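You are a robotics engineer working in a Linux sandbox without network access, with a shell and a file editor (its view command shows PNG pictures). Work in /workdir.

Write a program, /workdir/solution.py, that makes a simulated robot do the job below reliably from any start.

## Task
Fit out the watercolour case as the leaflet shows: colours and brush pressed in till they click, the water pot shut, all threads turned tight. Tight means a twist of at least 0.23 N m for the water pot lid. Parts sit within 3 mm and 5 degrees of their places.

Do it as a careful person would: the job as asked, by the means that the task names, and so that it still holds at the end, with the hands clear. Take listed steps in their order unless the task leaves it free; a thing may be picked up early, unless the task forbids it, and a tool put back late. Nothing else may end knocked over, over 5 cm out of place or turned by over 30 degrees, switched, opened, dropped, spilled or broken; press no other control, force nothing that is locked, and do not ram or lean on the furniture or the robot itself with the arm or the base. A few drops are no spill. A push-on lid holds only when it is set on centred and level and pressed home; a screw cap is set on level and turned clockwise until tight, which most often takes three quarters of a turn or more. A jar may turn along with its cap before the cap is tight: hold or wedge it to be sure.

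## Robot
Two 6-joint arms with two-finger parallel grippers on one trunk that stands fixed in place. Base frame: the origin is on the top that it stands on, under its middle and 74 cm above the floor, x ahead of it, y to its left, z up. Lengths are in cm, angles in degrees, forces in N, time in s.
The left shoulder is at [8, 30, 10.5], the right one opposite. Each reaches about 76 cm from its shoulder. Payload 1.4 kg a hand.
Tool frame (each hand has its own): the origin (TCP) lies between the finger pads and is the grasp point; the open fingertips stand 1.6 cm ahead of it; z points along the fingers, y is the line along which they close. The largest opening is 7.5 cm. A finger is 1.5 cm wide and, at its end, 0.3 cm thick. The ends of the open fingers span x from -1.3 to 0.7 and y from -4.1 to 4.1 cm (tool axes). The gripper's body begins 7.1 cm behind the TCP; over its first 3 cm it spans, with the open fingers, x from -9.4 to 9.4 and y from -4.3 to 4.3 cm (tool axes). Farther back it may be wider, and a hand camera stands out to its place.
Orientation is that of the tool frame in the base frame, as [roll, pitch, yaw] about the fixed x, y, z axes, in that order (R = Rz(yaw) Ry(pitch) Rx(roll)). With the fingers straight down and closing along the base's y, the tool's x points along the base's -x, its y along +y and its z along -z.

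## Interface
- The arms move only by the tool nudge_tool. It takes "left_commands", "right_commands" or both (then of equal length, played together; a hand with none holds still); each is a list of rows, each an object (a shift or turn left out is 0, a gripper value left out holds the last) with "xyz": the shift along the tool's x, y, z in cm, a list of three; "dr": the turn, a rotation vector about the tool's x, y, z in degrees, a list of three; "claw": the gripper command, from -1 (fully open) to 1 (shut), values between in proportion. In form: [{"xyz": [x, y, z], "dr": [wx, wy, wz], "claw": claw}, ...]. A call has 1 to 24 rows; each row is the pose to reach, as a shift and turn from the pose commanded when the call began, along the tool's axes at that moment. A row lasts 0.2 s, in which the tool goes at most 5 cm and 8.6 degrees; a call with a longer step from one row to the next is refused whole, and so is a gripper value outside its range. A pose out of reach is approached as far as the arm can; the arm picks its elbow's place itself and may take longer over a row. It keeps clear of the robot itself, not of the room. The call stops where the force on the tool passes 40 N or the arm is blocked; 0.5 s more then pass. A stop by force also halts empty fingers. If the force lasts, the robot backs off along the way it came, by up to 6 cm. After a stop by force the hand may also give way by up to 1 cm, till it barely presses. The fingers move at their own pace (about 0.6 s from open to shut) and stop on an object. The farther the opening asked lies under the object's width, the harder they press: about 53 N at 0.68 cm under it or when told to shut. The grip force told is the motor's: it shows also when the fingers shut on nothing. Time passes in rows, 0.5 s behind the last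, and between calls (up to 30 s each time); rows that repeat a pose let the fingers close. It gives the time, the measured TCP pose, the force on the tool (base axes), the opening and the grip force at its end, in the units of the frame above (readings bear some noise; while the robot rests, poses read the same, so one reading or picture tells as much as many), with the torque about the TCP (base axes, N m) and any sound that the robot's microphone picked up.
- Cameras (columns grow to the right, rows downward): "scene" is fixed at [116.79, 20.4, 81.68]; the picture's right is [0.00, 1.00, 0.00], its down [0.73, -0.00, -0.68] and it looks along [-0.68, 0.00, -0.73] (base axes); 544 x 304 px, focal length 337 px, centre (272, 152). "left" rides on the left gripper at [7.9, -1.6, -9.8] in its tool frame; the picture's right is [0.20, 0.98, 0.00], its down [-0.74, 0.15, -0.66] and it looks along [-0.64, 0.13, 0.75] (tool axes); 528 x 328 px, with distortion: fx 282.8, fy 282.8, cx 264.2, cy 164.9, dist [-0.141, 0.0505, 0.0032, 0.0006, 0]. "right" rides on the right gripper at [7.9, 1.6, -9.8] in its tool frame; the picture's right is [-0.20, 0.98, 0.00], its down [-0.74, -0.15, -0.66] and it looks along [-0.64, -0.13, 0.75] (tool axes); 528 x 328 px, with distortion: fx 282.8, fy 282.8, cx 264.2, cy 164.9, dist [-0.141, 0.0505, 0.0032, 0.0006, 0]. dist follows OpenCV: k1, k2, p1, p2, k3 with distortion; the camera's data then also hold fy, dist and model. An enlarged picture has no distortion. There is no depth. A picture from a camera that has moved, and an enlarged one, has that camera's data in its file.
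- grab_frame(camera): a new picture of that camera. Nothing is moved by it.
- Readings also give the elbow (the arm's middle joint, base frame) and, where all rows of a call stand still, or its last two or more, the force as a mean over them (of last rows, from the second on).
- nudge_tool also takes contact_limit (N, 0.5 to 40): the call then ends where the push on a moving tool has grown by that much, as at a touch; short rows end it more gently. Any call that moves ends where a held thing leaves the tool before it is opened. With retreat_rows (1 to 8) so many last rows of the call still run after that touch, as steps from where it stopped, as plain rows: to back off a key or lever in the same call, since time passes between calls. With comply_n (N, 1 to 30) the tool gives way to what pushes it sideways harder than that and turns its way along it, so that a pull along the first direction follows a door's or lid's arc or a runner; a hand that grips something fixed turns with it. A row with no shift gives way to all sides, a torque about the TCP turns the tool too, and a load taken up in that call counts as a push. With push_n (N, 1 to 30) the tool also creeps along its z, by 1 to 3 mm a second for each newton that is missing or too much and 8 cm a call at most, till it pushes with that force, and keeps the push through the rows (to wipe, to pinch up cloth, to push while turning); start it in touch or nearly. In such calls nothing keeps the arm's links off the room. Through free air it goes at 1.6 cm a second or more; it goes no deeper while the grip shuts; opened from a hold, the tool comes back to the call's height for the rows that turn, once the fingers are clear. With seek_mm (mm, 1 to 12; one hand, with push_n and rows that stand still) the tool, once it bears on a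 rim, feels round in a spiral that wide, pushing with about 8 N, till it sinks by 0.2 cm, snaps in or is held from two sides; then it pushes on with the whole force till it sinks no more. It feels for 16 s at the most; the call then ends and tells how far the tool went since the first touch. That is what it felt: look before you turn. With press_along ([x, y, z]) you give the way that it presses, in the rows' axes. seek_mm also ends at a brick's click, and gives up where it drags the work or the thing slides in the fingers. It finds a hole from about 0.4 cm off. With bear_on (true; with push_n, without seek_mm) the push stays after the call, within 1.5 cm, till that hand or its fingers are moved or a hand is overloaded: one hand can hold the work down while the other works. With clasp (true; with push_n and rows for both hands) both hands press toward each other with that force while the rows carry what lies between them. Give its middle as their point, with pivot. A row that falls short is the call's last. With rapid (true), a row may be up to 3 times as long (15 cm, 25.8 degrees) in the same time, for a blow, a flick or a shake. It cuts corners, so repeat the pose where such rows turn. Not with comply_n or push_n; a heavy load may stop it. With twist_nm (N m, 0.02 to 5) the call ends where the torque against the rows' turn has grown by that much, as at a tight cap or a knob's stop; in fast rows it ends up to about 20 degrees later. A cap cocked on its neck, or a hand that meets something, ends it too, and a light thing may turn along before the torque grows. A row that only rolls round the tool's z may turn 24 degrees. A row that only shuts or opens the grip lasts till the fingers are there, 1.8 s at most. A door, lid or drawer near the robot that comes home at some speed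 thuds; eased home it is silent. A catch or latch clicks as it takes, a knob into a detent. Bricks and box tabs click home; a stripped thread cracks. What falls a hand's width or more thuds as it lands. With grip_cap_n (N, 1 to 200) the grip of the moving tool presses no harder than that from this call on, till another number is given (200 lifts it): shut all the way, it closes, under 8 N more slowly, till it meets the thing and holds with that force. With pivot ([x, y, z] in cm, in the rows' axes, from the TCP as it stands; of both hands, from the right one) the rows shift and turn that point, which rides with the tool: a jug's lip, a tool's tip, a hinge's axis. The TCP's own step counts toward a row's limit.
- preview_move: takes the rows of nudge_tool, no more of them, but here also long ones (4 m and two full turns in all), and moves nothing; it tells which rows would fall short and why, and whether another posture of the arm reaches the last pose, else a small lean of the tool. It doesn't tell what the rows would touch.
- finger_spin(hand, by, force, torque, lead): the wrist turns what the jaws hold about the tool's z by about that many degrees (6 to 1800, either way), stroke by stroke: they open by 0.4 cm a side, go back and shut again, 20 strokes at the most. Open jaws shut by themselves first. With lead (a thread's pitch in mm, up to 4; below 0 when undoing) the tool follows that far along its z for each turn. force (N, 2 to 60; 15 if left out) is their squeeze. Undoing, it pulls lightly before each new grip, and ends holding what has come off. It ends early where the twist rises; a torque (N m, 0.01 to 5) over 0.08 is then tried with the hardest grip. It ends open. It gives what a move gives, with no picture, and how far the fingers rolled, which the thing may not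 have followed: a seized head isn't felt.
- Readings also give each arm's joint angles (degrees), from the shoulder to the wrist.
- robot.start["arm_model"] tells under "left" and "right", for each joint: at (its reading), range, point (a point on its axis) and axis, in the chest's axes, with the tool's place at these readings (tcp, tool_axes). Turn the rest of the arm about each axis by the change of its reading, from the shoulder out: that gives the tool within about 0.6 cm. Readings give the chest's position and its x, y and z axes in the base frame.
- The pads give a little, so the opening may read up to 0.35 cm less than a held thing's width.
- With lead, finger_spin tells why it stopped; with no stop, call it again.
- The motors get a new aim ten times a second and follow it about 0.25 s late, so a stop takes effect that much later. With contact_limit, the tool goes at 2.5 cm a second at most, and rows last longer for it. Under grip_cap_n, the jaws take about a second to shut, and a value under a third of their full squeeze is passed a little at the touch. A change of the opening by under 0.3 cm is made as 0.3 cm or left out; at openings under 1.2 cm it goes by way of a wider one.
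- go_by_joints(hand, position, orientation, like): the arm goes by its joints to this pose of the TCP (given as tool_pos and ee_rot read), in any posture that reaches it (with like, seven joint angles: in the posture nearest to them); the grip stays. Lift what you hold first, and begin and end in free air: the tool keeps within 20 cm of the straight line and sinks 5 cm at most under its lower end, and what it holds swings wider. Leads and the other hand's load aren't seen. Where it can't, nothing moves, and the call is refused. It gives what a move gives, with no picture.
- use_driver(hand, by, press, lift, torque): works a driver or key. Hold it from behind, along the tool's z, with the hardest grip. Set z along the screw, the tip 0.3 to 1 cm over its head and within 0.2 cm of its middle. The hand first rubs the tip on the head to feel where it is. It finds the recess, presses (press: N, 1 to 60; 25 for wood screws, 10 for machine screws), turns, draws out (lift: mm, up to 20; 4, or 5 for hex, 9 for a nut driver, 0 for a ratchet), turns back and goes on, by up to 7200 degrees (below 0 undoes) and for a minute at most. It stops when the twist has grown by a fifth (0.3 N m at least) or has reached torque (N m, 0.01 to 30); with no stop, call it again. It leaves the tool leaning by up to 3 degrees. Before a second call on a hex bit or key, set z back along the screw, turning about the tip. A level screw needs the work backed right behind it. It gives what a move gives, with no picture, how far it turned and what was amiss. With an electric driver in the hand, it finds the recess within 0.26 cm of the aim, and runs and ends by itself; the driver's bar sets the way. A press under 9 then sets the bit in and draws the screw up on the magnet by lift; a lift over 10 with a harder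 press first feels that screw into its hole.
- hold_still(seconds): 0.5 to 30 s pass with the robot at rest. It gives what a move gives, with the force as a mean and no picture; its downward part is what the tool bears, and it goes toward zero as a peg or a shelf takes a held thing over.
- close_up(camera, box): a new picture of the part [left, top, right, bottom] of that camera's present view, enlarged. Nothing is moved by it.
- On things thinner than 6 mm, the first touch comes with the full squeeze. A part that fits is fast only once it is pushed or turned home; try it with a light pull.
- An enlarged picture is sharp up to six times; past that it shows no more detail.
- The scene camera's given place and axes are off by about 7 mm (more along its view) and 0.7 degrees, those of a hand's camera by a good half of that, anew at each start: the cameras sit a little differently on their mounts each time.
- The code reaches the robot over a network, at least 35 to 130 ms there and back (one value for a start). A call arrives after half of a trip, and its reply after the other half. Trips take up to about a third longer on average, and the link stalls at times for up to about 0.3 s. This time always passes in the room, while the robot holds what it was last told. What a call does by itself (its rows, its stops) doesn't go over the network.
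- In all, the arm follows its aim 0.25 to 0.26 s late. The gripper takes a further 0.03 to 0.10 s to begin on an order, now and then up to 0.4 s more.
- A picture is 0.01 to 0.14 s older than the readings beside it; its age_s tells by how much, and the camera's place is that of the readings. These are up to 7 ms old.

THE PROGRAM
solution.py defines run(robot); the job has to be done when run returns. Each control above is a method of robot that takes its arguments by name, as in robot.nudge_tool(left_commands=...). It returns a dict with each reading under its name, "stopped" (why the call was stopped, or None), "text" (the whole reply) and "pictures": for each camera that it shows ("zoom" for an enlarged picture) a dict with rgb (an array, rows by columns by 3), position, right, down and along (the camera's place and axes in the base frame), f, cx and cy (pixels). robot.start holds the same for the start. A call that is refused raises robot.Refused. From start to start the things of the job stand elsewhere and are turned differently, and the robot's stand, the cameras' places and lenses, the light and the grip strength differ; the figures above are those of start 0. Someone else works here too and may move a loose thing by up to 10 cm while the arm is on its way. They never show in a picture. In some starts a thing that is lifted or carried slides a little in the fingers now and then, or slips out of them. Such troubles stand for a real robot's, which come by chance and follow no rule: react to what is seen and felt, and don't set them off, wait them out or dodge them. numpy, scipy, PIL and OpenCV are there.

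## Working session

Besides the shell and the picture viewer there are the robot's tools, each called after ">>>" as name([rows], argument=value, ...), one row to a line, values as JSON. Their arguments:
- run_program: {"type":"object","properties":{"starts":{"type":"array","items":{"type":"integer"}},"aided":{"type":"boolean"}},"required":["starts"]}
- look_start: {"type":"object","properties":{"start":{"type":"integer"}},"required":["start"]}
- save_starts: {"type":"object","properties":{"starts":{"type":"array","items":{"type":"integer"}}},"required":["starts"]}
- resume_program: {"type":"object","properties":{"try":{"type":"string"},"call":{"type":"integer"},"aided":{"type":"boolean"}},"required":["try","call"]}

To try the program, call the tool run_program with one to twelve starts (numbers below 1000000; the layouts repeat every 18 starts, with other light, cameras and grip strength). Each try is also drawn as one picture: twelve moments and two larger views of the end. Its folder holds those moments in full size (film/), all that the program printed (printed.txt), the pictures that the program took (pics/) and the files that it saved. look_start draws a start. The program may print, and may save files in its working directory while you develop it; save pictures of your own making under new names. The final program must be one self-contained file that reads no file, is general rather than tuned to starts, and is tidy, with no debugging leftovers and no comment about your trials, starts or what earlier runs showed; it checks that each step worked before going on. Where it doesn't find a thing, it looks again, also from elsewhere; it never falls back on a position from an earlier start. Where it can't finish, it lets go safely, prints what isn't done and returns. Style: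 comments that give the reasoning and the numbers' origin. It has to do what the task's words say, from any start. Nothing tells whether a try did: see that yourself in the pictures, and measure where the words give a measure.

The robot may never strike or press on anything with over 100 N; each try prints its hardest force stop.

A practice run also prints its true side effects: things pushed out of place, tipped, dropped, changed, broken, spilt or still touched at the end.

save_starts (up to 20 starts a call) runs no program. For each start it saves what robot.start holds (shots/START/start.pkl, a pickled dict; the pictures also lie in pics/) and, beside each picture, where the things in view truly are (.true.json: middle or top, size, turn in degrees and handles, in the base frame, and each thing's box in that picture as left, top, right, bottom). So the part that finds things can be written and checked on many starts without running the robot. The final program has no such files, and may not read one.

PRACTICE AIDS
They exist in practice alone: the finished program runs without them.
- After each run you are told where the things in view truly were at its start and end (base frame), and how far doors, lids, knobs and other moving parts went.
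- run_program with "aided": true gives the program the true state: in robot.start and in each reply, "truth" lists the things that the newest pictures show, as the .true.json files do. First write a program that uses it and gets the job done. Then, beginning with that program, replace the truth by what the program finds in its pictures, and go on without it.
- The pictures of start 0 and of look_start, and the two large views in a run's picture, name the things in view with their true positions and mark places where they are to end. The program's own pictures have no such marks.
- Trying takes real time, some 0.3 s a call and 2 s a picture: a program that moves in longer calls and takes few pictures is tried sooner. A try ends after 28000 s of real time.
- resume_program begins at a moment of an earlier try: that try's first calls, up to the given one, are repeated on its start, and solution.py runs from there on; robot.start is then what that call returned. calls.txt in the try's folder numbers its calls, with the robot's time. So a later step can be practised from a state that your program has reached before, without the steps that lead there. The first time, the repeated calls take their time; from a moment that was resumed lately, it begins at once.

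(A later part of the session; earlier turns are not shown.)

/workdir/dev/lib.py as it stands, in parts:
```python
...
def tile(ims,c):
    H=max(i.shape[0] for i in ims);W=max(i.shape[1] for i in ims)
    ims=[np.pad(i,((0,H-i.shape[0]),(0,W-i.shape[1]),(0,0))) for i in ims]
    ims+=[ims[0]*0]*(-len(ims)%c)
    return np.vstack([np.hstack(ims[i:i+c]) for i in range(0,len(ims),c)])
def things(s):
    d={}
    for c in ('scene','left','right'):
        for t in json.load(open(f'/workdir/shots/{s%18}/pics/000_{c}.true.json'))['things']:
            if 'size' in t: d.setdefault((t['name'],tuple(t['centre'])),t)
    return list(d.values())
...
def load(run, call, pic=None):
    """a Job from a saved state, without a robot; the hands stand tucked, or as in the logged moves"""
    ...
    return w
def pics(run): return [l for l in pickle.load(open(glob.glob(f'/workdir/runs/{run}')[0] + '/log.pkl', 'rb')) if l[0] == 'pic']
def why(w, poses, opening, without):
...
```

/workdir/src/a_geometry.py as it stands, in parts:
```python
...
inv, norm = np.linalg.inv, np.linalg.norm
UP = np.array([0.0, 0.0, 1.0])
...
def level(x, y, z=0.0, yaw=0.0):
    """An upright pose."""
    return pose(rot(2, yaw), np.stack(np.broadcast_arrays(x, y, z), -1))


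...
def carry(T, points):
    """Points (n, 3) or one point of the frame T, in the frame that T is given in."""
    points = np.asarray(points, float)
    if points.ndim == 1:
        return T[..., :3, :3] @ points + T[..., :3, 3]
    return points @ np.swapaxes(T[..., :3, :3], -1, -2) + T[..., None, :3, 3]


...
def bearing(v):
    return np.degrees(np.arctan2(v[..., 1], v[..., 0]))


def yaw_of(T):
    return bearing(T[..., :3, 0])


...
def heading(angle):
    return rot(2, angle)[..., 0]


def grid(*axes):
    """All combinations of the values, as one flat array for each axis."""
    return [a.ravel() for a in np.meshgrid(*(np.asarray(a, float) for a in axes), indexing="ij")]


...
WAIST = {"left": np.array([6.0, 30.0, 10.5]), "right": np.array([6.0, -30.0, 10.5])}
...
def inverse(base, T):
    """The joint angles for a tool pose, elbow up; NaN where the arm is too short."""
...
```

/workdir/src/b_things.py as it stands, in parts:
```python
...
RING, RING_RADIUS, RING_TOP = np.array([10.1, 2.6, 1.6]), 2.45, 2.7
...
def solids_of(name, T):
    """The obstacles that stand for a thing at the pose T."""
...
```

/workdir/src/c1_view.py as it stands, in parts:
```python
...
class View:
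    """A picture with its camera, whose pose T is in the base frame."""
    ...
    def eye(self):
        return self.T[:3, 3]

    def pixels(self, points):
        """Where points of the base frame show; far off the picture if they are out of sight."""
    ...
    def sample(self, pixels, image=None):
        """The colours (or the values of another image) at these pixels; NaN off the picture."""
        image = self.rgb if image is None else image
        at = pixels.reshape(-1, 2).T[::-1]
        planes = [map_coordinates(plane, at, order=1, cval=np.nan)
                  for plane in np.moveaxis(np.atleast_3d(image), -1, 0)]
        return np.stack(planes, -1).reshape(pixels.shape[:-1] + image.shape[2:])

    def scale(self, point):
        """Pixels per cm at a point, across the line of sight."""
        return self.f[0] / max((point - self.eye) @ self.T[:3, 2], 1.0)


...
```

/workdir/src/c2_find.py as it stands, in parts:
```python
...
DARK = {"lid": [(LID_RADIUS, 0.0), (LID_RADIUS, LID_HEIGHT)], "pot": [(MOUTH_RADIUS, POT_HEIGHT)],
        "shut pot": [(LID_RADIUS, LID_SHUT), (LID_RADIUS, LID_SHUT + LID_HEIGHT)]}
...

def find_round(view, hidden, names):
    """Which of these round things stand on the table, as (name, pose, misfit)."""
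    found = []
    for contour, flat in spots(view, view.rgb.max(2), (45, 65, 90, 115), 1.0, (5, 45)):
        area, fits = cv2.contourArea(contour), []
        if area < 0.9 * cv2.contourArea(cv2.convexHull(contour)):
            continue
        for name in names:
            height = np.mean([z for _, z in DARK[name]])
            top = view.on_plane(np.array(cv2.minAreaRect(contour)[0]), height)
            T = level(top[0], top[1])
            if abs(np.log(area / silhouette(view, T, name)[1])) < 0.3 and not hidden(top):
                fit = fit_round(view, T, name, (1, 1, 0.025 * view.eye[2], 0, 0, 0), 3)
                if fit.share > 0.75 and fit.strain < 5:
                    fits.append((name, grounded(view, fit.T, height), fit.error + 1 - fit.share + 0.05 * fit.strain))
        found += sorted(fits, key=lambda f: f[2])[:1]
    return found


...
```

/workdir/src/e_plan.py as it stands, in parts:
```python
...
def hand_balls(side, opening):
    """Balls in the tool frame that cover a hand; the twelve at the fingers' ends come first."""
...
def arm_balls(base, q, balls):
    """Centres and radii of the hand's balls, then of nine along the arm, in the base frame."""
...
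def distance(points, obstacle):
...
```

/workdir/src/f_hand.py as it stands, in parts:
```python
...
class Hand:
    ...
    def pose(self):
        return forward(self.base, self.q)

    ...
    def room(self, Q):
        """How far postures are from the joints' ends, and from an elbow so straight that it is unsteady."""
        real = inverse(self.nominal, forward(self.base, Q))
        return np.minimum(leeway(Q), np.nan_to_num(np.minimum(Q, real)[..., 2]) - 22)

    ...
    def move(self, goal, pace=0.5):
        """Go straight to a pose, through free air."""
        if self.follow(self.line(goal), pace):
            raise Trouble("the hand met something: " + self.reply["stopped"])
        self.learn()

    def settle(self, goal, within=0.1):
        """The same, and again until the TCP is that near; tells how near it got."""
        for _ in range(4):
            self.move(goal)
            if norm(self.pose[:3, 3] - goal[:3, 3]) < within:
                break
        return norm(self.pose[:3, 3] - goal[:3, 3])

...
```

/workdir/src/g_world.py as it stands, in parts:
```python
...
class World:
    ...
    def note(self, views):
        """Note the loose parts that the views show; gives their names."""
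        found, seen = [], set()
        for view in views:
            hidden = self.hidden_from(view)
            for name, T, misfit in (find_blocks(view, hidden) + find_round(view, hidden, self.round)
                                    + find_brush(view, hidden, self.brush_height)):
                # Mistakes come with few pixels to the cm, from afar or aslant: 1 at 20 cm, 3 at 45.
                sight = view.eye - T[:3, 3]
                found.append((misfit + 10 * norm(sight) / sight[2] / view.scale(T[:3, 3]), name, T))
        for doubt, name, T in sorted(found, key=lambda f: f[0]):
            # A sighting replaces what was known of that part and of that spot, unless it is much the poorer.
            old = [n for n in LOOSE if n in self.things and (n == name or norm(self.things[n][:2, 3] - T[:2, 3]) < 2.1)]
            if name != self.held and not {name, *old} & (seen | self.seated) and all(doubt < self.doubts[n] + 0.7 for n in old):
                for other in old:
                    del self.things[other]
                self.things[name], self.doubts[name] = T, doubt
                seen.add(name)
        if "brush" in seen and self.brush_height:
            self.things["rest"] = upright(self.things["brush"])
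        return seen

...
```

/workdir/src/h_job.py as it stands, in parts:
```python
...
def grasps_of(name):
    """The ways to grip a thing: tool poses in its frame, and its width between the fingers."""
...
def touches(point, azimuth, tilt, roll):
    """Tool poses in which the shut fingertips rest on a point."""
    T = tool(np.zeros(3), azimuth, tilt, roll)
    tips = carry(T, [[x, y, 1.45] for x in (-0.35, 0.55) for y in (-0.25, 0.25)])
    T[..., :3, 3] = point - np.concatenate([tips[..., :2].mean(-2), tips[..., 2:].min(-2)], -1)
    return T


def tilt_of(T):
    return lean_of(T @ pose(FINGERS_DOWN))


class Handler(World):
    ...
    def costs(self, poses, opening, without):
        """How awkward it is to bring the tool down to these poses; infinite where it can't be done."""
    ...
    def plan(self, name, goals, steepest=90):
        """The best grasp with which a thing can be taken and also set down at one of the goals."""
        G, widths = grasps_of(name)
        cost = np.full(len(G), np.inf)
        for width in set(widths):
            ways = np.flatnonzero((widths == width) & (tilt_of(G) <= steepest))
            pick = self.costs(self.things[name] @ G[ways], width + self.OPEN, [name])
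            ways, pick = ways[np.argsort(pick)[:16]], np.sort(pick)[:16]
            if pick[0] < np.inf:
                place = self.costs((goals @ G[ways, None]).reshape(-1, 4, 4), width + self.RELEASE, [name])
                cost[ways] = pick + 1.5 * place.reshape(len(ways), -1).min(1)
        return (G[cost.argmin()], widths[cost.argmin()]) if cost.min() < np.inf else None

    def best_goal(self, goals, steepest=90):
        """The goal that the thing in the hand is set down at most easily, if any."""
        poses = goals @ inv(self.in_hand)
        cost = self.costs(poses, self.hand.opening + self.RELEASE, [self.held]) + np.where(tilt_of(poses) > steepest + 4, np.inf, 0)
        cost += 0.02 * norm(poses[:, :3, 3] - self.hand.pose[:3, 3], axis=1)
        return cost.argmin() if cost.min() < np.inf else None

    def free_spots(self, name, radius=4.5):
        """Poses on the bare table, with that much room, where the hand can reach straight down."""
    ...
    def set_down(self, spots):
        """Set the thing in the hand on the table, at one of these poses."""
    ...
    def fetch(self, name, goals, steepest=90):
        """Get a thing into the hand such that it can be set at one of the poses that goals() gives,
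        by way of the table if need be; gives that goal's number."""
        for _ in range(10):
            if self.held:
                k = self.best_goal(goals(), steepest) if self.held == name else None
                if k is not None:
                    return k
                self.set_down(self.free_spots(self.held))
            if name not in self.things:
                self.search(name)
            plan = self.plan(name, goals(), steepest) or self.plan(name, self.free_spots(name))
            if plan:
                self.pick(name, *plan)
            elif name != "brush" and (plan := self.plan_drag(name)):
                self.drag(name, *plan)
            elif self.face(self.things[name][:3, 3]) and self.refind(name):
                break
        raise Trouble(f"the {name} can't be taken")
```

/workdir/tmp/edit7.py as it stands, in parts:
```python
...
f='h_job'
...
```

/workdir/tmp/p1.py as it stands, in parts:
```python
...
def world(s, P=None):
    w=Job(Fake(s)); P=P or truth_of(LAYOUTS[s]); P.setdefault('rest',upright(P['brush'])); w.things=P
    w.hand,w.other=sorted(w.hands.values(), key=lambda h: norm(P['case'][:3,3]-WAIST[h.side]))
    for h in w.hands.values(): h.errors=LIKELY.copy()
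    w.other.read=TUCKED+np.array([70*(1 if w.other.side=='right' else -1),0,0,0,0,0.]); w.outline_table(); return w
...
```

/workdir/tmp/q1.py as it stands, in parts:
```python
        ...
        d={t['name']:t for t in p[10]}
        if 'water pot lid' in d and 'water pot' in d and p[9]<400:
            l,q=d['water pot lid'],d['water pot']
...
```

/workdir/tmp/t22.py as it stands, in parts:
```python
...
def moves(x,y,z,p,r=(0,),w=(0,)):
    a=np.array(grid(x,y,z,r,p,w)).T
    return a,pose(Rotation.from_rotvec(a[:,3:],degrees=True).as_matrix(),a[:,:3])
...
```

View /workdir/tmp/a.png

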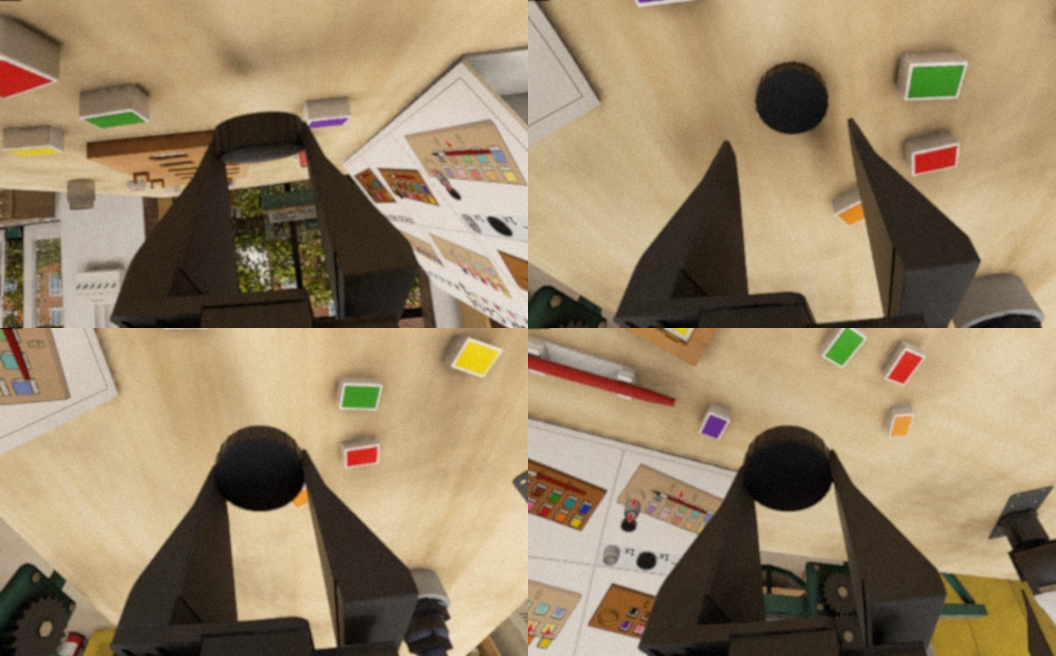

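```bash
cd /workdir && cat src/c1_view.py | sed -n 1,75p; cat src/c3_held.py; cat > tmp/q3.py <<'E'
from dev.lib import *
import os
out=[];ims=[]
for d in sorted(glob.glob('runs/0[23]*')):
    if not os.path.exists(d+'/log.pkl'): continue
    try: L=[l for l in pickle.load(open(d+'/log.pkl','rb')) if l[0]=='pic' and len(l)>10 and l[10]]
    except Exception as e: continue
    for p in L[7::(3 if len(L)>60 else 1)]:
        v=View(p[1]); tr={t['name']:t for t in p[10]}
        for n in ('pot','lid'):
            for _,T,m in find_round(v,lambda p:False,[n]):
                px=v.pixels(carry(T,UP*np.mean([z for _,z in DARK[n]])))
                what=None
                for k,z in (('water pot',2.2),('water pot lid',0)):
                    if k in tr and norm(v.pixels(np.array(tr[k]['centre'])+z*UP)-px)<2.5*v.scale(T[:3,3]): what=k
                if n=='pot':
                    a=bearing(v.eye-T[:3,3])
                    wall=np.array([2*heading(a+b)+UP*z for b in (-40,-20,0,20,40) for z in (1.5,2.5,3.5)])+T[:3,3]
                    side=np.array([3.2*heading(a+b)+UP*z for b in (-90,90) for z in (1.5,2.5,3.5)])+T[:3,3]
                    w=np.nanmedian(v.sample(v.pixels(wall)),0); s=np.nanmedian(v.sample(v.pixels(side)),0)
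                    sl=np.degrees(np.arctan2(norm((v.eye-T[:3,3])[:2]),v.eye[2]-4.4))
                    out.append((what,round(m,2),round(sl),round(v.eye[2]),round(w[0]/s[0],2),round(w[2]/w[0]-s[2]/s[0],2)))
                    c=px.astype(int); im=np.pad(v.rgb,((70,70),(70,70),(0,0)))[c[1]:c[1]+140,c[0]:c[0]+140].astype(np.uint8).copy(); cv2.putText(im,str(len(out)-1),(2,14),0,.5,(255,0,0)); ims.append(im)
for i,o in enumerate(out): print(i,*map(str,o),end=' | ')
wr(tile(ims[::max(1,len(ims)//54+1)],9))
E
./py tmp/q3.py 2>&1 | tail -5 | cut -c1-6000
```

```text
# ======================================================================================
# Seeing
# ======================================================================================

class View:
    """A picture with its camera, whose pose T is in the base frame."""

    def __init__(self, picture):
        self.rgb = np.ascontiguousarray(picture["rgb"], np.float32)
        self.size = np.array(self.rgb.shape[1::-1])
        u, _, v = np.linalg.svd(np.array([picture["right"], picture["down"], picture["along"]]).T)
        self.T = pose(u @ v, picture["position"])
        self.f = np.array([picture["f"], picture.get("fy", picture["f"])])
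        self.centre = np.array([picture["cx"], picture["cy"]]) - 0.5  # pixels count from their middle
        self.dist = np.array(picture.get("dist", [0] * 5), float)
        self.blocked = np.zeros(self.rgb.shape[:2], bool)

    def block(self, centres, radii):
        """Mark the pixels that these balls cover."""
        mask = self.blocked.astype(np.uint8)
        for centre, radius in zip(centres, radii):
            cv2.circle(mask, np.clip(self.pixels(centre), -9999, 9999).astype(int).tolist(), int(radius * self.scale(centre)), 1, -1)
        self.blocked = mask > 0

    @property
    def eye(self):
        return self.T[:3, 3]

    def pixels(self, points):
        """Where points of the base frame show; far off the picture if they are out of sight."""
        p = (points - self.eye) @ self.T[:3, :3]
        depth = np.maximum(p[..., 2], 1e-3)
        x, y = p[..., 0] / depth, p[..., 1] / depth
        r = np.minimum(x * x + y * y, 2.5)  # the lens's polynomial holds only in its field
        k1, k2, p1, p2, k3 = self.dist
        g = 1 + r * (k1 + r * (k2 + r * k3))
        return np.stack([x * g + 2 * p1 * x * y + p2 * (r + 2 * x * x),
                         y * g + 2 * p2 * x * y + p1 * (r + 2 * y * y)], -1) * self.f + self.centre

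    def rays(self, pixels):
        K = np.array([[self.f[0], 0, self.centre[0]], [0, self.f[1], self.centre[1]], [0, 0, 1]])
        flat = cv2.undistortPointsIter(np.array(pixels, float).reshape(-1, 1, 2), K, self.dist, None,
                                       None, (cv2.TERM_CRITERIA_COUNT, 12, 0))[:, 0]
        return (np.c_[flat, np.ones(len(flat))] @ self.T[:3, :3].T).reshape(*np.shape(pixels)[:-1], 3)

    def on_plane(self, pixels, height):
        """The points at this height that the pixels show."""
        rays = self.rays(pixels)
        return self.eye + rays * ((height - self.eye[2]) / np.minimum(rays[..., 2:], -1e-3))

    def shows(self, points, border=0):
        at = self.pixels(points)
        return ((at >= border) & (at <= self.size - 1 - border)).all(-1)

    def sample(self, pixels, image=None):
        """The colours (or the values of another image) at these pixels; NaN off the picture."""
        image = self.rgb if image is None else image
        at = pixels.reshape(-1, 2).T[::-1]
        planes = [map_coordinates(plane, at, order=1, cval=np.nan)
                  for plane in np.moveaxis(np.atleast_3d(image), -1, 0)]
        return np.stack(planes, -1).reshape(pixels.shape[:-1] + image.shape[2:])

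    def scale(self, point):
        """Pixels per cm at a point, across the line of sight."""
        return self.f[0] / max((point - self.eye) @ self.T[:3, 2], 1.0)


def around(T, reach, step, turn=0, turn_step=1):
    """Upright poses on a grid round T."""
    span, turns = np.arange(-reach, reach + 1e-6, step), np.arange(-turn, turn + 1e-6, turn_step)
    x, y, yaw = grid(span, span, turns)
    return T @ level(x, y, 0, yaw)



def edges_of(name, eye):
    """The edges of a held thing that an eye (in its frame) can see, each as six points."""
    t = np.linspace(-1, 1, 6)[:, None]
    if name in COLOURS:
        # Front is the upright face toward the eye, which stays bright between the fingers. The
        # block's edges are rounded, so its outline lies a little inside its box.
        k = np.abs(eye[:2]).argmax()
        front, side = np.eye(3)[k] * np.sign(eye[k]), np.eye(3)[1 - k]
        depth, width, top = BLOCK[k] / 2, BLOCK[1 - k] / 2, UP * BLOCK[2]
        across, rim = t * side * (width - 0.4), (BLOCK[0] - PAINT[0]) / 2
        return np.array([top + front * (depth - rim) + across, top - front * (depth - 0.05) + across,
                         front * (depth - 0.05) + 0.05 * UP + across]
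                        + [top + s * side * (width - rim) + front * (depth - 0.8 + 0.5 * t) for s in (1, -1)]
                        + [top / 2 * (1 + 0.6 * t) + s * side * (width - 0.02) + front * (depth - 0.02) for s in (1, -1)])

    # Round things: the near half of each lower rim, and the far part of the upper one.
    def arcs(radius, height, angles):
        return [radius * heading(bearing(eye) + angle + 14 * t[:, 0]) + UP * height for angle in angles]

    if name == "pot":
        return np.array(arcs(MOUTH_RADIUS, POT_HEIGHT, (0, 30, -30, 60, -60, 165, -165)) + arcs(POT_RADIUS, 0.1, (0, 30, -30)))
    rims = arcs(LID_RADIUS, HEIGHTS[name] - LID_HEIGHT, (0, 30, -30, 58, -58)) + arcs(LID_RADIUS, HEIGHTS[name], (165, -165))
    return np.array(rims + arcs(POT_RADIUS, 0.1, (0, 30, -30) if name == "shut pot" else ()))


def find_in_hand(view, tool_pose, name, in_hand):
    """Where a thing sits between the fingers, which let it slide and tip only in their own plane,
    and how strong its edges are there (over 0.4 when it is seen)."""
    # Steps of colour count relative to the brightness around, so that shade doesn't matter.
    light = cv2.GaussianBlur(view.rgb.mean(2), (0, 0), 4)[..., None] + 25
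    slopes = np.concatenate(np.gradient(cv2.GaussianBlur(view.rgb, (0, 0), 0.6), axis=(1, 0)), axis=2) / light
    pads = pose(p=(0, 0, 0.95))
    points = carry(inv(pads) @ in_hand, edges_of(name, carry(inv(tool_pose @ in_hand), view.eye)).reshape(-1, 3))
    best = np.zeros(4)
    for steps, counts in (((0.1, 0.1, 0.1, 6), (10, 1, 8, 4)), ((0.04, 0.04, 0.05, 2), (3, 2, 3, 2)), ((0.02, 0.02, 0.02, 1), (2, 1, 2, 1))):
        slides = best + np.array(grid(*(step * np.arange(-n, n + 1) for step, n in zip(steps, counts)))).T
        moves = pads @ pose(rot(1, slides[:, 3]), slides[:, :3])
        at = view.pixels(carry(tool_pose @ moves, points)).reshape(len(moves), -1, 6, 2)
        along = np.gradient(at, axis=2)
        along /= norm(along, axis=-1, keepdims=True) + 1e-9
        seen = np.nan_to_num(view.sample(at, slopes))
        across = seen[..., :3] * along[..., 1:] - seen[..., 3:] * along[..., :1]
        strength = np.sqrt(norm(across.mean(2), axis=-1)).mean(1)
        # It most likely sits where it was gripped; a slide has to show clearly.
        k = (strength - 0.02 * np.minimum(np.abs(slides) / [0.3, 0.2, 0.15, 2], 2).sum(1)).argmax()
        best = slides[k]
    return moves[k] @ inv(pads) @ in_hand, strength[k]
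0 water pot 0.44 60 15 0.67 -0.03 | 1 water pot 0.44 60 15 0.67 -0.03 | 2 water pot 0.44 60 15 0.67 -0.03 | 3 water pot 0.44 60 15 0.67 -0.03 | 4 water pot 0.6 71 11 0.66 -0.02 | 5 water pot 0.6 71 11 0.66 -0.02 | 6 water pot 0.62 71 11 0.66 -0.02 | 7 water pot 0.3 75 11 0.61 -0.05 | 8 water pot 0.3 75 11 0.61 -0.05 | 9 water pot 0.31 75 11 0.61 -0.05 | 10 water pot 0.31 75 11 0.61 -0.05 | 11 water pot 0.38 66 16 0.65 -0.02 | 12 water pot 0.38 66 16 0.65 -0.02 | 13 water pot 0.38 66 16 0.65 -0.02 | 14 water pot 0.49 73 13 0.65 -0.0 | 15 water pot 0.5 73 13 0.65 -0.0 | 16 water pot 0.5 73 13 0.65 -0.0 | 17 water pot 0.49 73 13 0.65 -0.0 | 18 water pot 0.22 33 24 0.79 -0.02 | 19 water pot 0.22 33 24 0.79 -0.02 | 20 water pot 0.22 33 24 0.79 -0.02 | 21 water pot 0.22 33 24 0.79 -0.02 | 22 water pot 0.25 61 25 0.69 -0.04 | 23 water pot 0.25 61 25 0.69 -0.04 | 24 water pot 0.25 61 25 0.69 -0.04 | 25 water pot 0.24 61 25 0.69 -0.04 | 26 water pot 0.12 69 24 0.68 -0.04 | 27 water pot 0.12 69 24 0.68 -0.04 | 28 water pot 0.12 69 24 0.68 -0.04 | 29 water pot 0.64 24 21 1.08 -0.01 | 30 water pot 0.64 24 21 1.08 -0.01 | 31 water pot 0.65 24 21 1.08 -0.01 | 32 water pot 0.32 61 25 0.7 -0.04 | 33 water pot 0.32 61 25 0.7 -0.04 | 34 water pot 0.31 61 25 0.7 -0.04 | 35 water pot 0.32 61 25 0.7 -0.04 | 36 water pot 0.1 69 25 0.66 -0.03 | 37 water pot 0.1 69 25 0.66 -0.03 | 38 water pot 0.1 69 25 0.66 -0.03 | 39 water pot 0.24 32 25 0.81 -0.0 | 40 water pot 0.24 32 25 0.81 -0.0 | 41 water pot 0.24 32 25 0.81 -0.0 | 42 water pot 0.24 32 25 0.81 -0.0 | 43 water pot 0.25 61 25 0.68 -0.05 | 44 water pot 0.25 61 25 0.68 -0.05 | 45 water pot 0.25 61 25 0.68 -0.05 | 46 water pot 0.25 61 25 0.68 -0.05 | 47 water pot 0.14 70 24 0.66 -0.04 | 48 water pot 0.14 70 24 0.66 -0.04 | 49 water pot 0.14 70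 24 0.66 -0.04 | 50 water pot 0.51 37 21 0.81 0.02 | 51 water pot 0.47 37 21 0.81 0.02 | 52 water pot 0.5 37 21 0.81 0.02 | 53 water pot 0.47 37 21 0.81 0.02 | 54 water pot 0.2 69 24 0.65 -0.03 | 55 water pot 0.19 69 24 0.65 -0.03 | 56 water pot 0.19 69 24 0.65 -0.03 | 57 water pot 0.48 33 21 0.88 -0.02 | 58 water pot 0.48 33 21 0.88 -0.02 | 59 water pot 0.5 33 21 0.88 -0.02 | 60 water pot 0.53 33 21 0.88 -0.02 | 61 water pot 0.43 69 22 0.7 -0.06 | 62 water pot 0.11 68 27 0.72 -0.09 | 63 water pot 0.11 68 27 0.72 -0.09 | 64 water pot 0.18 40 25 0.8 -0.03 | 65 water pot 0.18 40 25 0.8 -0.03 | 66 water pot 0.18 40 25 0.8 -0.03 | 67 water pot 0.18 40 25 0.8 -0.03 | 68 water pot lid 0.33 53 19 0.71 -0.02 | 69 water pot lid 0.33 53 19 0.71 -0.02 | 70 water pot lid 0.2 71 18 0.66 0.01 | 71 water pot 0.47 48 24 0.73 -0.01 | 72 water pot 0.47 48 24 0.73 -0.01 | 73 water pot 0.51 25 22 0.85 -0.01 | 74 water pot 0.51 25 22 0.85 -0.01 | 75 water pot 0.51 25 22 0.85 -0.01 | 76 water pot 0.11 62 22 0.75 -0.0 | 77 water pot 0.12 62 22 0.75 -0.0 | 78 water pot 0.11 62 22 0.75 -0.0 | 
```

```bash
cd /workdir && cat > tmp/q2.py <<'E'
from dev.lib import *
M=pickle.load(open('runs/038_start1/moves.pkl','rb'))
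w=load('038*',69)
for m in M:
    if 98<m['t']<128:
        w.hand.read=m['read']; w.hand.sense=m['sense']; print('%.1f'%m['t'],m['by'][:4],'moved',(m['read']-m['before'])[1:4],'aim-read',(m['aims']-m['read'])[1:4],'miss',m['miss'][1:4],'sense',m['sense'][1:4],'lag',m['lag'][:,1:4].ravel(),w.hand.pose[:3,3])
E
./py tmp/q2.py; sed -n 69,82p runs/038_start1/calls.txt | cut -c1-260
```

```text
101.4 trav moved [ 47.85 -67.56  16.96] aim-read [ 2.1  -2.19  1.5 ] miss [ 0.32 -0.81  0.34] sense [ 1. -1.  1.] lag [1.15 0.93 1.16 1.49 1.38 1.23] [ 63.02 -36.89  11.96]
105.1 trav moved [  4.92   3.74 -23.21] aim-read [ 1.47  1.41 -1.52] miss [-0.66  0.48 -0.29] sense [ 1.  1. -1.] lag [1.31 0.93 1.33 1.49 1.63 1.23] [ 66.66 -36.91   7.  ]
106.2 move moved [-0.37  2.57 -2.2 ] aim-read [-2.98  1.55 -1.83] miss [-0.57  0.37 -0.46] sense [-1.  1. -1.] lag [1.06 1.17 1.33 1.49 1.63 1.38] [ 66.56 -36.91   5.98]
107.1 move moved [-0.9   0.59 -0.87] aim-read [-2.49  1.14 -1.19] miss [ 0.33 -0.22  0.41] sense [-1.  1. -1.] lag [1.06 1.36 1.33 1.74 1.63 1.6 ] [ 66.74 -36.85   6.73]
108.1 move moved [ 0.42 -0.57  0.42] aim-read [ 1.8  -1.37  1.55] miss [0.08 0.26 0.22] sense [ 1. -1.  1.] lag [1.06 1.25 1.33 1.57 1.63 1.4 ] [ 66.81 -36.89   6.75]
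109.0 move moved [-0.18  2.17  0.06] aim-read [ 2.05 -0.56  1.61] miss [ 0.26 -1.81  0.17] sense [1. 1. 1.] lag [1.1  1.25 1.44 1.57 1.5  1.4 ] [ 66.08 -36.82   5.53]
112.6 move moved [  1.32 -11.43  10.6 ] aim-read [ 1.52 -1.16  0.91] miss [-0.26  0.34 -0.53] sense [ 1. -1.  1.] lag [1.1  1.25 1.44 1.57 1.5  1.4 ] [ 65.93 -36.78   9.26]
116.2 trav moved [-4.53  1.88 15.97] aim-read [-2.14 -0.01  1.49] miss [ 0.3  -1.26  0.3 ] sense [-1.  1.  1.] lag [0.97 1.25 1.19 1.57 1.33 1.4 ] [ 63.06 -36.76  11.66]
122.7 trav moved [  3.17   5.9  -24.11] aim-read [1.49 1.26 0.71] miss [-0.08  0.26 -0.63] sense [1. 1. 1.] lag [0.97 1.   1.34 1.42 1.33 1.4 ] [ 66.43 -37.08   7.37]
123.8 move moved [-0.55  2.93 -3.23] aim-read [-2.09  0.86 -1.37] miss [ 0.21 -0.27  0.03] sense [-1.  1. -1.] lag [0.93 1.13 1.09 1.42 1.33 1.4 ] [ 66.52 -36.91   6.49]
125.2 move moved [ 1.06  5.51 -6.31] aim-read [ 1.39  1.01 -1.4 ] miss [-0.11  0.02 -0.02] sense [ 1.  1. -1.] lag [0.93 0.99 1.09 1.32 1.33 1.38] [ 66.57 -36.97   3.33]
69 97.8 s grab_frame
70 101.4 s nudge_tool
71 101.5 s grab_frame
72 105.1 s nudge_tool
73 105.2 s preview_move
74 106.2 s nudge_tool
75 107.1 s nudge_tool
76 108.1 s nudge_tool
77 109.0 s nudge_tool
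78 110.1 s hold_still
79 110.9 s go_by_joints
80 112.6 s nudge_tool
81 116.2 s nudge_tool
82 116.2 s grab_frame
```

```bash
cd /workdir && cat > tmp/ed1.py <<'E'
from dev.ed import *
sub('c2_find','''def find_round(view, hidden, names):
    """Which of these round things stand on the table, as (name, pose, misfit)."""
    found = []
''','''def find_round(view, hidden, names, known):
    """Which of these round things stand on the table, as (name, pose, misfit). From straight
    above the lid looks like the pot's mouth; their known poses then tell them apart."""
    def rank(fit):
        name, T, misfit = fit
        return misfit - 0.5 * (name in known and norm(known[name][:2, 3] - T[:2, 3]) < 1.5)

    found = []
''')
sub('c2_find','found += sorted(fits, key=lambda f: f[2])[:1]','found += sorted(fits, key=rank)[:1]')
sub('g_world','find_round(view, hidden, self.round)','find_round(view, hidden, self.round, self.things)')
sub('f_hand','''        """The same, and again until the TCP is that near; tells how near it got."""
        for _ in range(4):
            self.move(goal)
            if norm(self.pose[:3, 3] - goal[:3, 3]) < within:
                break
''','''        """The same, and again until the TCP is that near; tells how near it got. A joint that sticks
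        may then jump by a degree or two, so each further try asks for less."""
        for slack in (1, 1, 1.3, 2, 3, 3):
            self.move(goal)
            if norm(self.pose[:3, 3] - goal[:3, 3]) < slack * within:
                break
''')
sub('h_job','''            ways, pick = ways[np.argsort(pick)[:16]], np.sort(pick)[:16]
            if pick[0] < np.inf:
''','''            # A round thing can be set down turned any way, so the two best azimuths of each tilt will do.
            order = np.argsort(pick)[:np.isfinite(pick).sum()]
            rank = np.tril(np.isclose(*np.meshgrid(G[ways[order], 2, 0], G[ways[order], 2, 0]))).sum(1)
            ways, pick = ways[order[rank <= 2]], pick[order[rank <= 2]]
            if len(ways):
''')
E
./py tmp/ed1.py; cat > tmp/q4.py <<'E'
from dev.lib import *
from tmp.p1 import world
for s,names in ((2,['blue']),(9,['pink','brown','blue','pot','lid']),(15,['blue','lid'])):
    w=world(s)
    print(s,w.hand.side,{n:(*T[:2,3].round(0).tolist(),round(yaw_of(T))) for n,T in w.things.items()})
    for n in names: print('  ',n,'to leaflet %.1f %.1f'%tuple(distance(w.things[n][:3,3]+UP,o) for o in solids_of('leaflet',w.things['leaflet'])), 'in leaflet frame',carry(inv(w.things['leaflet']),w.things[n][:3,3]))
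ims=[cv2.imread(f'shots/{s}/pics/000_scene.png')[...,::-1] for s in (2,9,15,12)]
wr(cv2.resize(tile(ims,2),None,fx=1.4,fy=1.4,interpolation=cv2.INTER_CUBIC))
E
./py tmp/q4.py
```

```text
2 left {'case': (47.0, 28.0, 29), 'pot': (68.0, 35.0, 46), 'lid': (68.0, 51.0, -130), 'brush': (39.0, 40.0, 49), 'rest': (39.0, 40.0, 49), 'leaflet': (39.0, 48.0, 48), 'yellow': (35.0, 11.0, 15), 'orange': (13.0, 12.0, 89), 'red': (24.0, 12.0, 57), 'pink': (73.0, 41.0, 48), 'purple': (18.0, 22.0, 55), 'blue': (72.0, 56.0, 70), 'teal': (48.0, 6.0, 33), 'green': (28.0, 16.0, 72), 'brown': (60.0, 42.0, 66), 'black': (16.0, 7.0, 15)}
   blue to leaflet 19.3 21.0 in leaflet frame [ 28.49 -19.6    0.  ]
9 left {'case': (49.0, 27.0, 48), 'pot': (55.0, 51.0, 39), 'lid': (61.0, 55.0, -118), 'brush': (43.0, 42.0, 42), 'leaflet': (38.0, 47.0, 55), 'yellow': (44.0, 7.0, 20), 'orange': (15.0, 11.0, 96), 'red': (34.0, 12.0, 56), 'pink': (68.0, 47.0, 25), 'purple': (20.0, 19.0, 38), 'blue': (78.0, 44.0, 79), 'teal': (22.0, 10.0, 19), 'green': (30.0, 20.0, 38), 'brown': (59.0, 42.0, 37), 'black': (32.0, 1.0, 26), 'rest': (43.0, 42.0, 42)}
   pink to leaflet 23.4 25.1 in leaflet frame [ 17.36 -25.07   0.  ]
   brown to leaflet 18.4 20.1 in leaflet frame [  8.11 -20.07   0.  ]
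   blue to leaflet 33.3 35.0 in leaflet frame [ 20.63 -34.99   0.  ]
   pot to leaflet 9.9 11.6 in leaflet frame [ 13.14 -11.55   0.  ]
   lid to leaflet 13.0 14.7 in leaflet frame [ 19.84 -14.67   0.  ]
15 left {'case': (48.0, 27.0, 63), 'pot': (56.0, 51.0, 52), 'lid': (63.0, 58.0, -149), 'brush': (38.0, 39.0, 40), 'leaflet': (37.0, 47.0, 47), 'rest': (38.0, 39.0, 40), 'yellow': (38.0, 6.0, 33), 'orange': (19.0, 9.0, 61), 'red': (23.0, 13.0, 79), 'pink': (71.0, 35.0, 64), 'purple': (25.0, 21.0, 56), 'blue': (72.0, 47.0, 31), 'teal': (30.0, 4.0, 50), 'green': (32.0, 12.0, 73), 'brown': (62.0, 46.0, 58), 'black': (29.0, 17.0, 24)}
   blue to leaflet 23.6 25.3 in leaflet frame [ 23.55 -25.13   0.  ]
   lid to leaflet 10.7 12.3 in leaflet frame [ 25.73 -11.34   0.  ]
```

View /workdir/tmp/a.png

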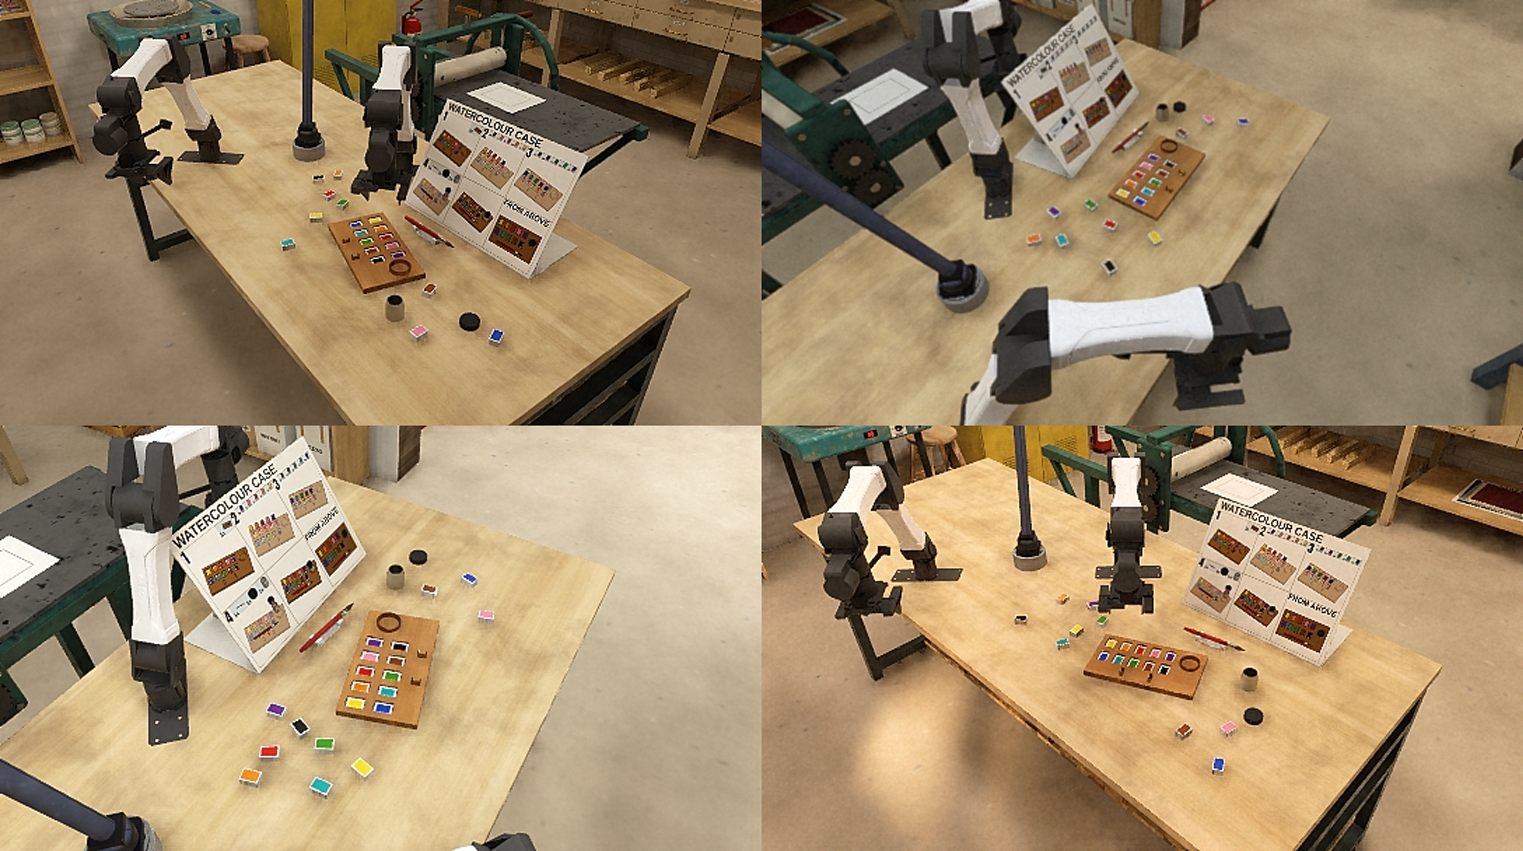

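```bash
cd /workdir && cat > tmp/q5.py <<'E'
from dev.lib import *
from tmp.p1 import world
for s,names in ((2,['blue']),(9,['pink','brown','blue','pot','lid']),(15,['blue','lid'])):
    w=world(s); L=w.things['leaflet']; print(s, L[:3,3], yaw_of(L))
    for n in names:
        at=w.things[n][:3,3]; out=bearing(at-WAIST['left'])
        G,W=grasps_of(n)
        az,tilt,roll=grid(np.arange(0,360,7.5),[0,10,20,30,36,42,*range(48,81,3)],[-90,0,90])
        D=touches(at+3*heading(az)+0.8*UP,az,tilt,roll)
        for tag,T,op in (('grasp',w.things[n]@G,W.max()+1.6),('drag',D,0)):
            Q=inverse(w.hand.base,T); ok=w.hand.room(Q)>2
            if not ok.any(): print('  ',n,tag,'no reach'); continue
            pts,rad=arm_balls(w.hand.base,Q[ok],hand_balls('left',op))
            g=np.min([distance(pts,o)-rad for o in solids_of('leaflet',L)],axis=0)
            k=g.min(1).argmax(); i=np.flatnonzero(ok)[k]
            print('  ',n,tag,'r %.0f b %.0f'%(norm(at[:2]-WAIST['left'][:2]),out),'best gap %.1f'%g[k].min(),'ball',g[k].argmin()-len(rad),Q[i].round(), 'tilt %.0f'%tilt_of(T[i]), (az[i],roll[i]) if tag=='drag' else '', 'n>0.5:',(g.min(1)>0.5).sum(), 'full',w.costs(T,op,[n]).min())
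E
./py tmp/q5.py; grep -n "leaflet" dev/layouts.py | cut -c1-400; grep -n "def find_leaflet" -A32 src/c*.py
```

```text
2 [38.67 48.14  0.  ] 48.00000000000001
   blue grasp no reach
   blue drag r 71 b 22 best gap -1.3 ball -1 [  14.   76.   46.   -8.  -51. -109.] tilt 75 (np.float64(67.5), np.float64(-90.0)) n>0.5: 0 full inf
9 [37.6  47.26  0.  ] 55.0
   pink grasp r 64 b 15 best gap -1.9 ball -1 [ 13.  51.  70.   5. -10.  -7.] tilt 55  n>0.5: 0 full inf
   pink drag r 64 b 15 best gap -1.6 ball -1 [  4.  66.  65. -18. -39.  75.] tilt 72 (np.float64(45.0), np.float64(90.0)) n>0.5: 0 full inf
   brown grasp r 54 b 13 best gap 0.2 ball -2 [  7.  32. 102.  -5. -24. -18.] tilt 55  n>0.5: 0 full inf
   brown drag r 54 b 13 best gap 0.4 ball -1 [  1.  42. 101. -17. -31.  70.] tilt 60 (np.float64(37.5), np.float64(90.0)) n>0.5: 0 full inf
   blue grasp no reach
   blue drag r 73 b 11 best gap -2.3 ball -1 [   5.   84.   34.  -11.  -46. -103.] tilt 78 (np.float64(52.5), np.float64(-90.0)) n>0.5: 0 full inf
   pot grasp r 53 b 24 best gap -1.1 ball -2 [ 13.  36.  90.  15. -43. -40.] tilt 55  n>0.5: 0 full inf
   pot drag r 53 b 24 best gap -0.9 ball -2 [ 10.  43. 105. -27. -38.  70.] tilt 66 (np.float64(52.5), np.float64(90.0)) n>0.5: 0 full inf
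   lid grasp r 60 b 25 best gap -2.3 ball -2 [ 17.  50.  71.  14. -36. -30.] tilt 55  n>0.5: 0 full inf
   lid drag r 60 b 25 best gap -2.1 ball -1 [ 16.  50.  92. -27. -20.  81.] tilt 66 (np.float64(37.5), np.float64(90.0)) n>0.5: 0 full inf
15 [37.46 46.92  0.  ] 47.0
   blue grasp r 68 b 14 best gap -1.0 ball -1 [ 11.  64.  46.  17. -16. -12.] tilt 55  n>0.5: 0 full inf
   blue drag r 68 b 14 best gap -0.4 ball -1 [  5.  72.  53. -14. -31.  79.] tilt 72 (np.float64(37.5), np.float64(90.0)) n>0.5: 0 full inf
   lid grasp r 64 b 26 best gap -1.7 ball -1 [ 22.  52.  69.   6. -20. -15.] tilt 55  n>0.5: 0 full inf
   lid drag r 64 b 26 best gap -1.6 ball -1 [ 17.  59.  75. -17. -26.  78.] tilt 66 (np.float64(45.0), np.float64(90.0)) n>0.5: 0 full inf
2:LAYOUTS={0: {'blocks': [[51.6, 10.6, 32.0], [34.1, 2.2, 56.0], [24.4, 10.3, 75.0], [68.8, 44.0, 57.0], [18.4, 20.9, 61.0], [81.0, 39.8, 73.0], [35.4, 13.5, 72.0], [27.0, 16.9, 21.0], [64.9, 30.8, 37.0], [29.0, -5.3, 57.0]], 'case': [46.6, 30.1, 45.0], 'pot': [57.9, 46.5, 51.0], 'lid': [59.9, 59.4, -116.0], 'brush': [45.1, 46.8, 47.0], 'rest': [44.6, 46.3, 47.0], 'leaflet': [29.2, 56.3, 39.0]}, 1
7:    if 'leaflet' in P: P['leaflet'] = P['leaflet'] @ level(0, -9.65)
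src/c1_view.py:91:def find_leaflet(views, guesses):
src/c1_view.py-92-    """The leaflet's best pose near the guesses, and how well it matches (1 at best)."""
src/c1_view.py-93-    points, blue = leaflet_marks()
src/c1_view.py-94-    middle = carry(guesses[len(guesses) // 2], UP * 12)
src/c1_view.py-95-
src/c1_view.py-96-    def plane(view):
src/c1_view.py-97-        """The view's blue, blurred by 0.7 cm, without the arms and the dark grey fingers and mast."""
src/c1_view.py-98-        grey = (view.rgb.max(2) < 80) & (np.ptp(view.rgb, axis=2) < 16)
src/c1_view.py-99-        known = (~grey & ~view.blocked).astype(np.float32)
src/c1_view.py-100-        total, weight = (cv2.GaussianBlur(a, (0, 0), 0.7 * view.f[0] / norm(middle - view.eye))
src/c1_view.py-101-                         for a in (view.rgb[..., 2] * known, known))
src/c1_view.py-102-        return np.where(weight > 0.6, total / np.maximum(weight, 0.6), np.nan)
src/c1_view.py-103-
src/c1_view.py-104-    def match(poses):
src/c1_view.py-105-        """The correlation with the marks, weighted by how many of them each view shows."""
src/c1_view.py-106-        total, counts = 0, 0
src/c1_view.py-107-        for view, image in zip(views, planes):
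src/c1_view.py-108-            seen = view.sample(view.pixels(carry(poses, points)), image)
src/c1_view.py-109-            known = ~np.isnan(seen)
src/c1_view.py-110-            known &= (carry(inv(poses @ pose(rot(0, -LEAFLET_LEAN))), view.eye)[:, 1] < 0)[:, None]
src/c1_view.py-111-            count, seen = known.sum(1, keepdims=True), np.nan_to_num(seen) * known
src/c1_view.py-112-            a = (seen - seen.sum(1, keepdims=True) / np.maximum(count, 1)) * known
src/c1_view.py-113-            b = (blue - (blue * known).sum(1, keepdims=True) / np.maximum(count, 1)) * known
src/c1_view.py-114-            total += count[:, 0] * (a * b).sum(1) / np.sqrt(((a * a).sum(1) + 2e4) * ((b * b).sum(1) + 0.5))
src/c1_view.py-115-            counts += count[:, 0]
src/c1_view.py-116-        return total / (counts + 40)
src/c1_view.py-117-
src/c1_view.py-118-    planes = [plane(view) for view in views]
src/c1_view.py-119-    scores = np.concatenate([match(part) for part in np.array_split(guesses, len(guesses) // 2000 + 1)])
src/c1_view.py-120-    near = np.concatenate([around(guesses[k], 1.5, 0.5, 6, 2) for k in np.argsort(-scores)[:8]])
src/c1_view.py-121-    scores = match(near)
src/c1_view.py-122-    return near[scores.argmax()], scores.max()
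```

```bash
cd /workdir && cat > tmp/ed1.py <<'E'
from dev.ed import *
sub('h_job','''        for _ in range(10):
            if self.held:
                k = self.best_goal(goals(), steepest) if self.held == name else None
                if k is not None:
                    return k
                self.set_down(self.free_spots(self.held))
''','''        regrips = 0
        for _ in range(12):
            if self.held:
                k = self.best_goal(goals(), steepest) if self.held == name else None
                if k is not None:
                    return k
                if (regrips := regrips + 1) > 3:
                    break
                self.set_down(self.free_spots(self.held))
''')
E
./py tmp/ed1.py; cat > tmp/q1.py <<'E'
from dev.lib import *
w=load('038*',802)
t=time.time(); G,wd=w.plan('shut pot',w.things['case']@level(*RING, np.arange(0, 360, 30)),31); print(tilt_of(G),time.time()-t)
t=time.time(); G,wd=w.plan('shut pot',w.free_spots('shut pot')); print(tilt_of(G),time.time()-t)
t=time.time(); G,wd=w.plan('red',w.free_spots('red')); print(tilt_of(G),time.time()-t)
E
./py tmp/q1.py; ./mk dev/log.py
```

```text
19.999999999999993 0.07412028312683105
0.0 0.5812351703643799
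0.0 0.6582562923431396
```

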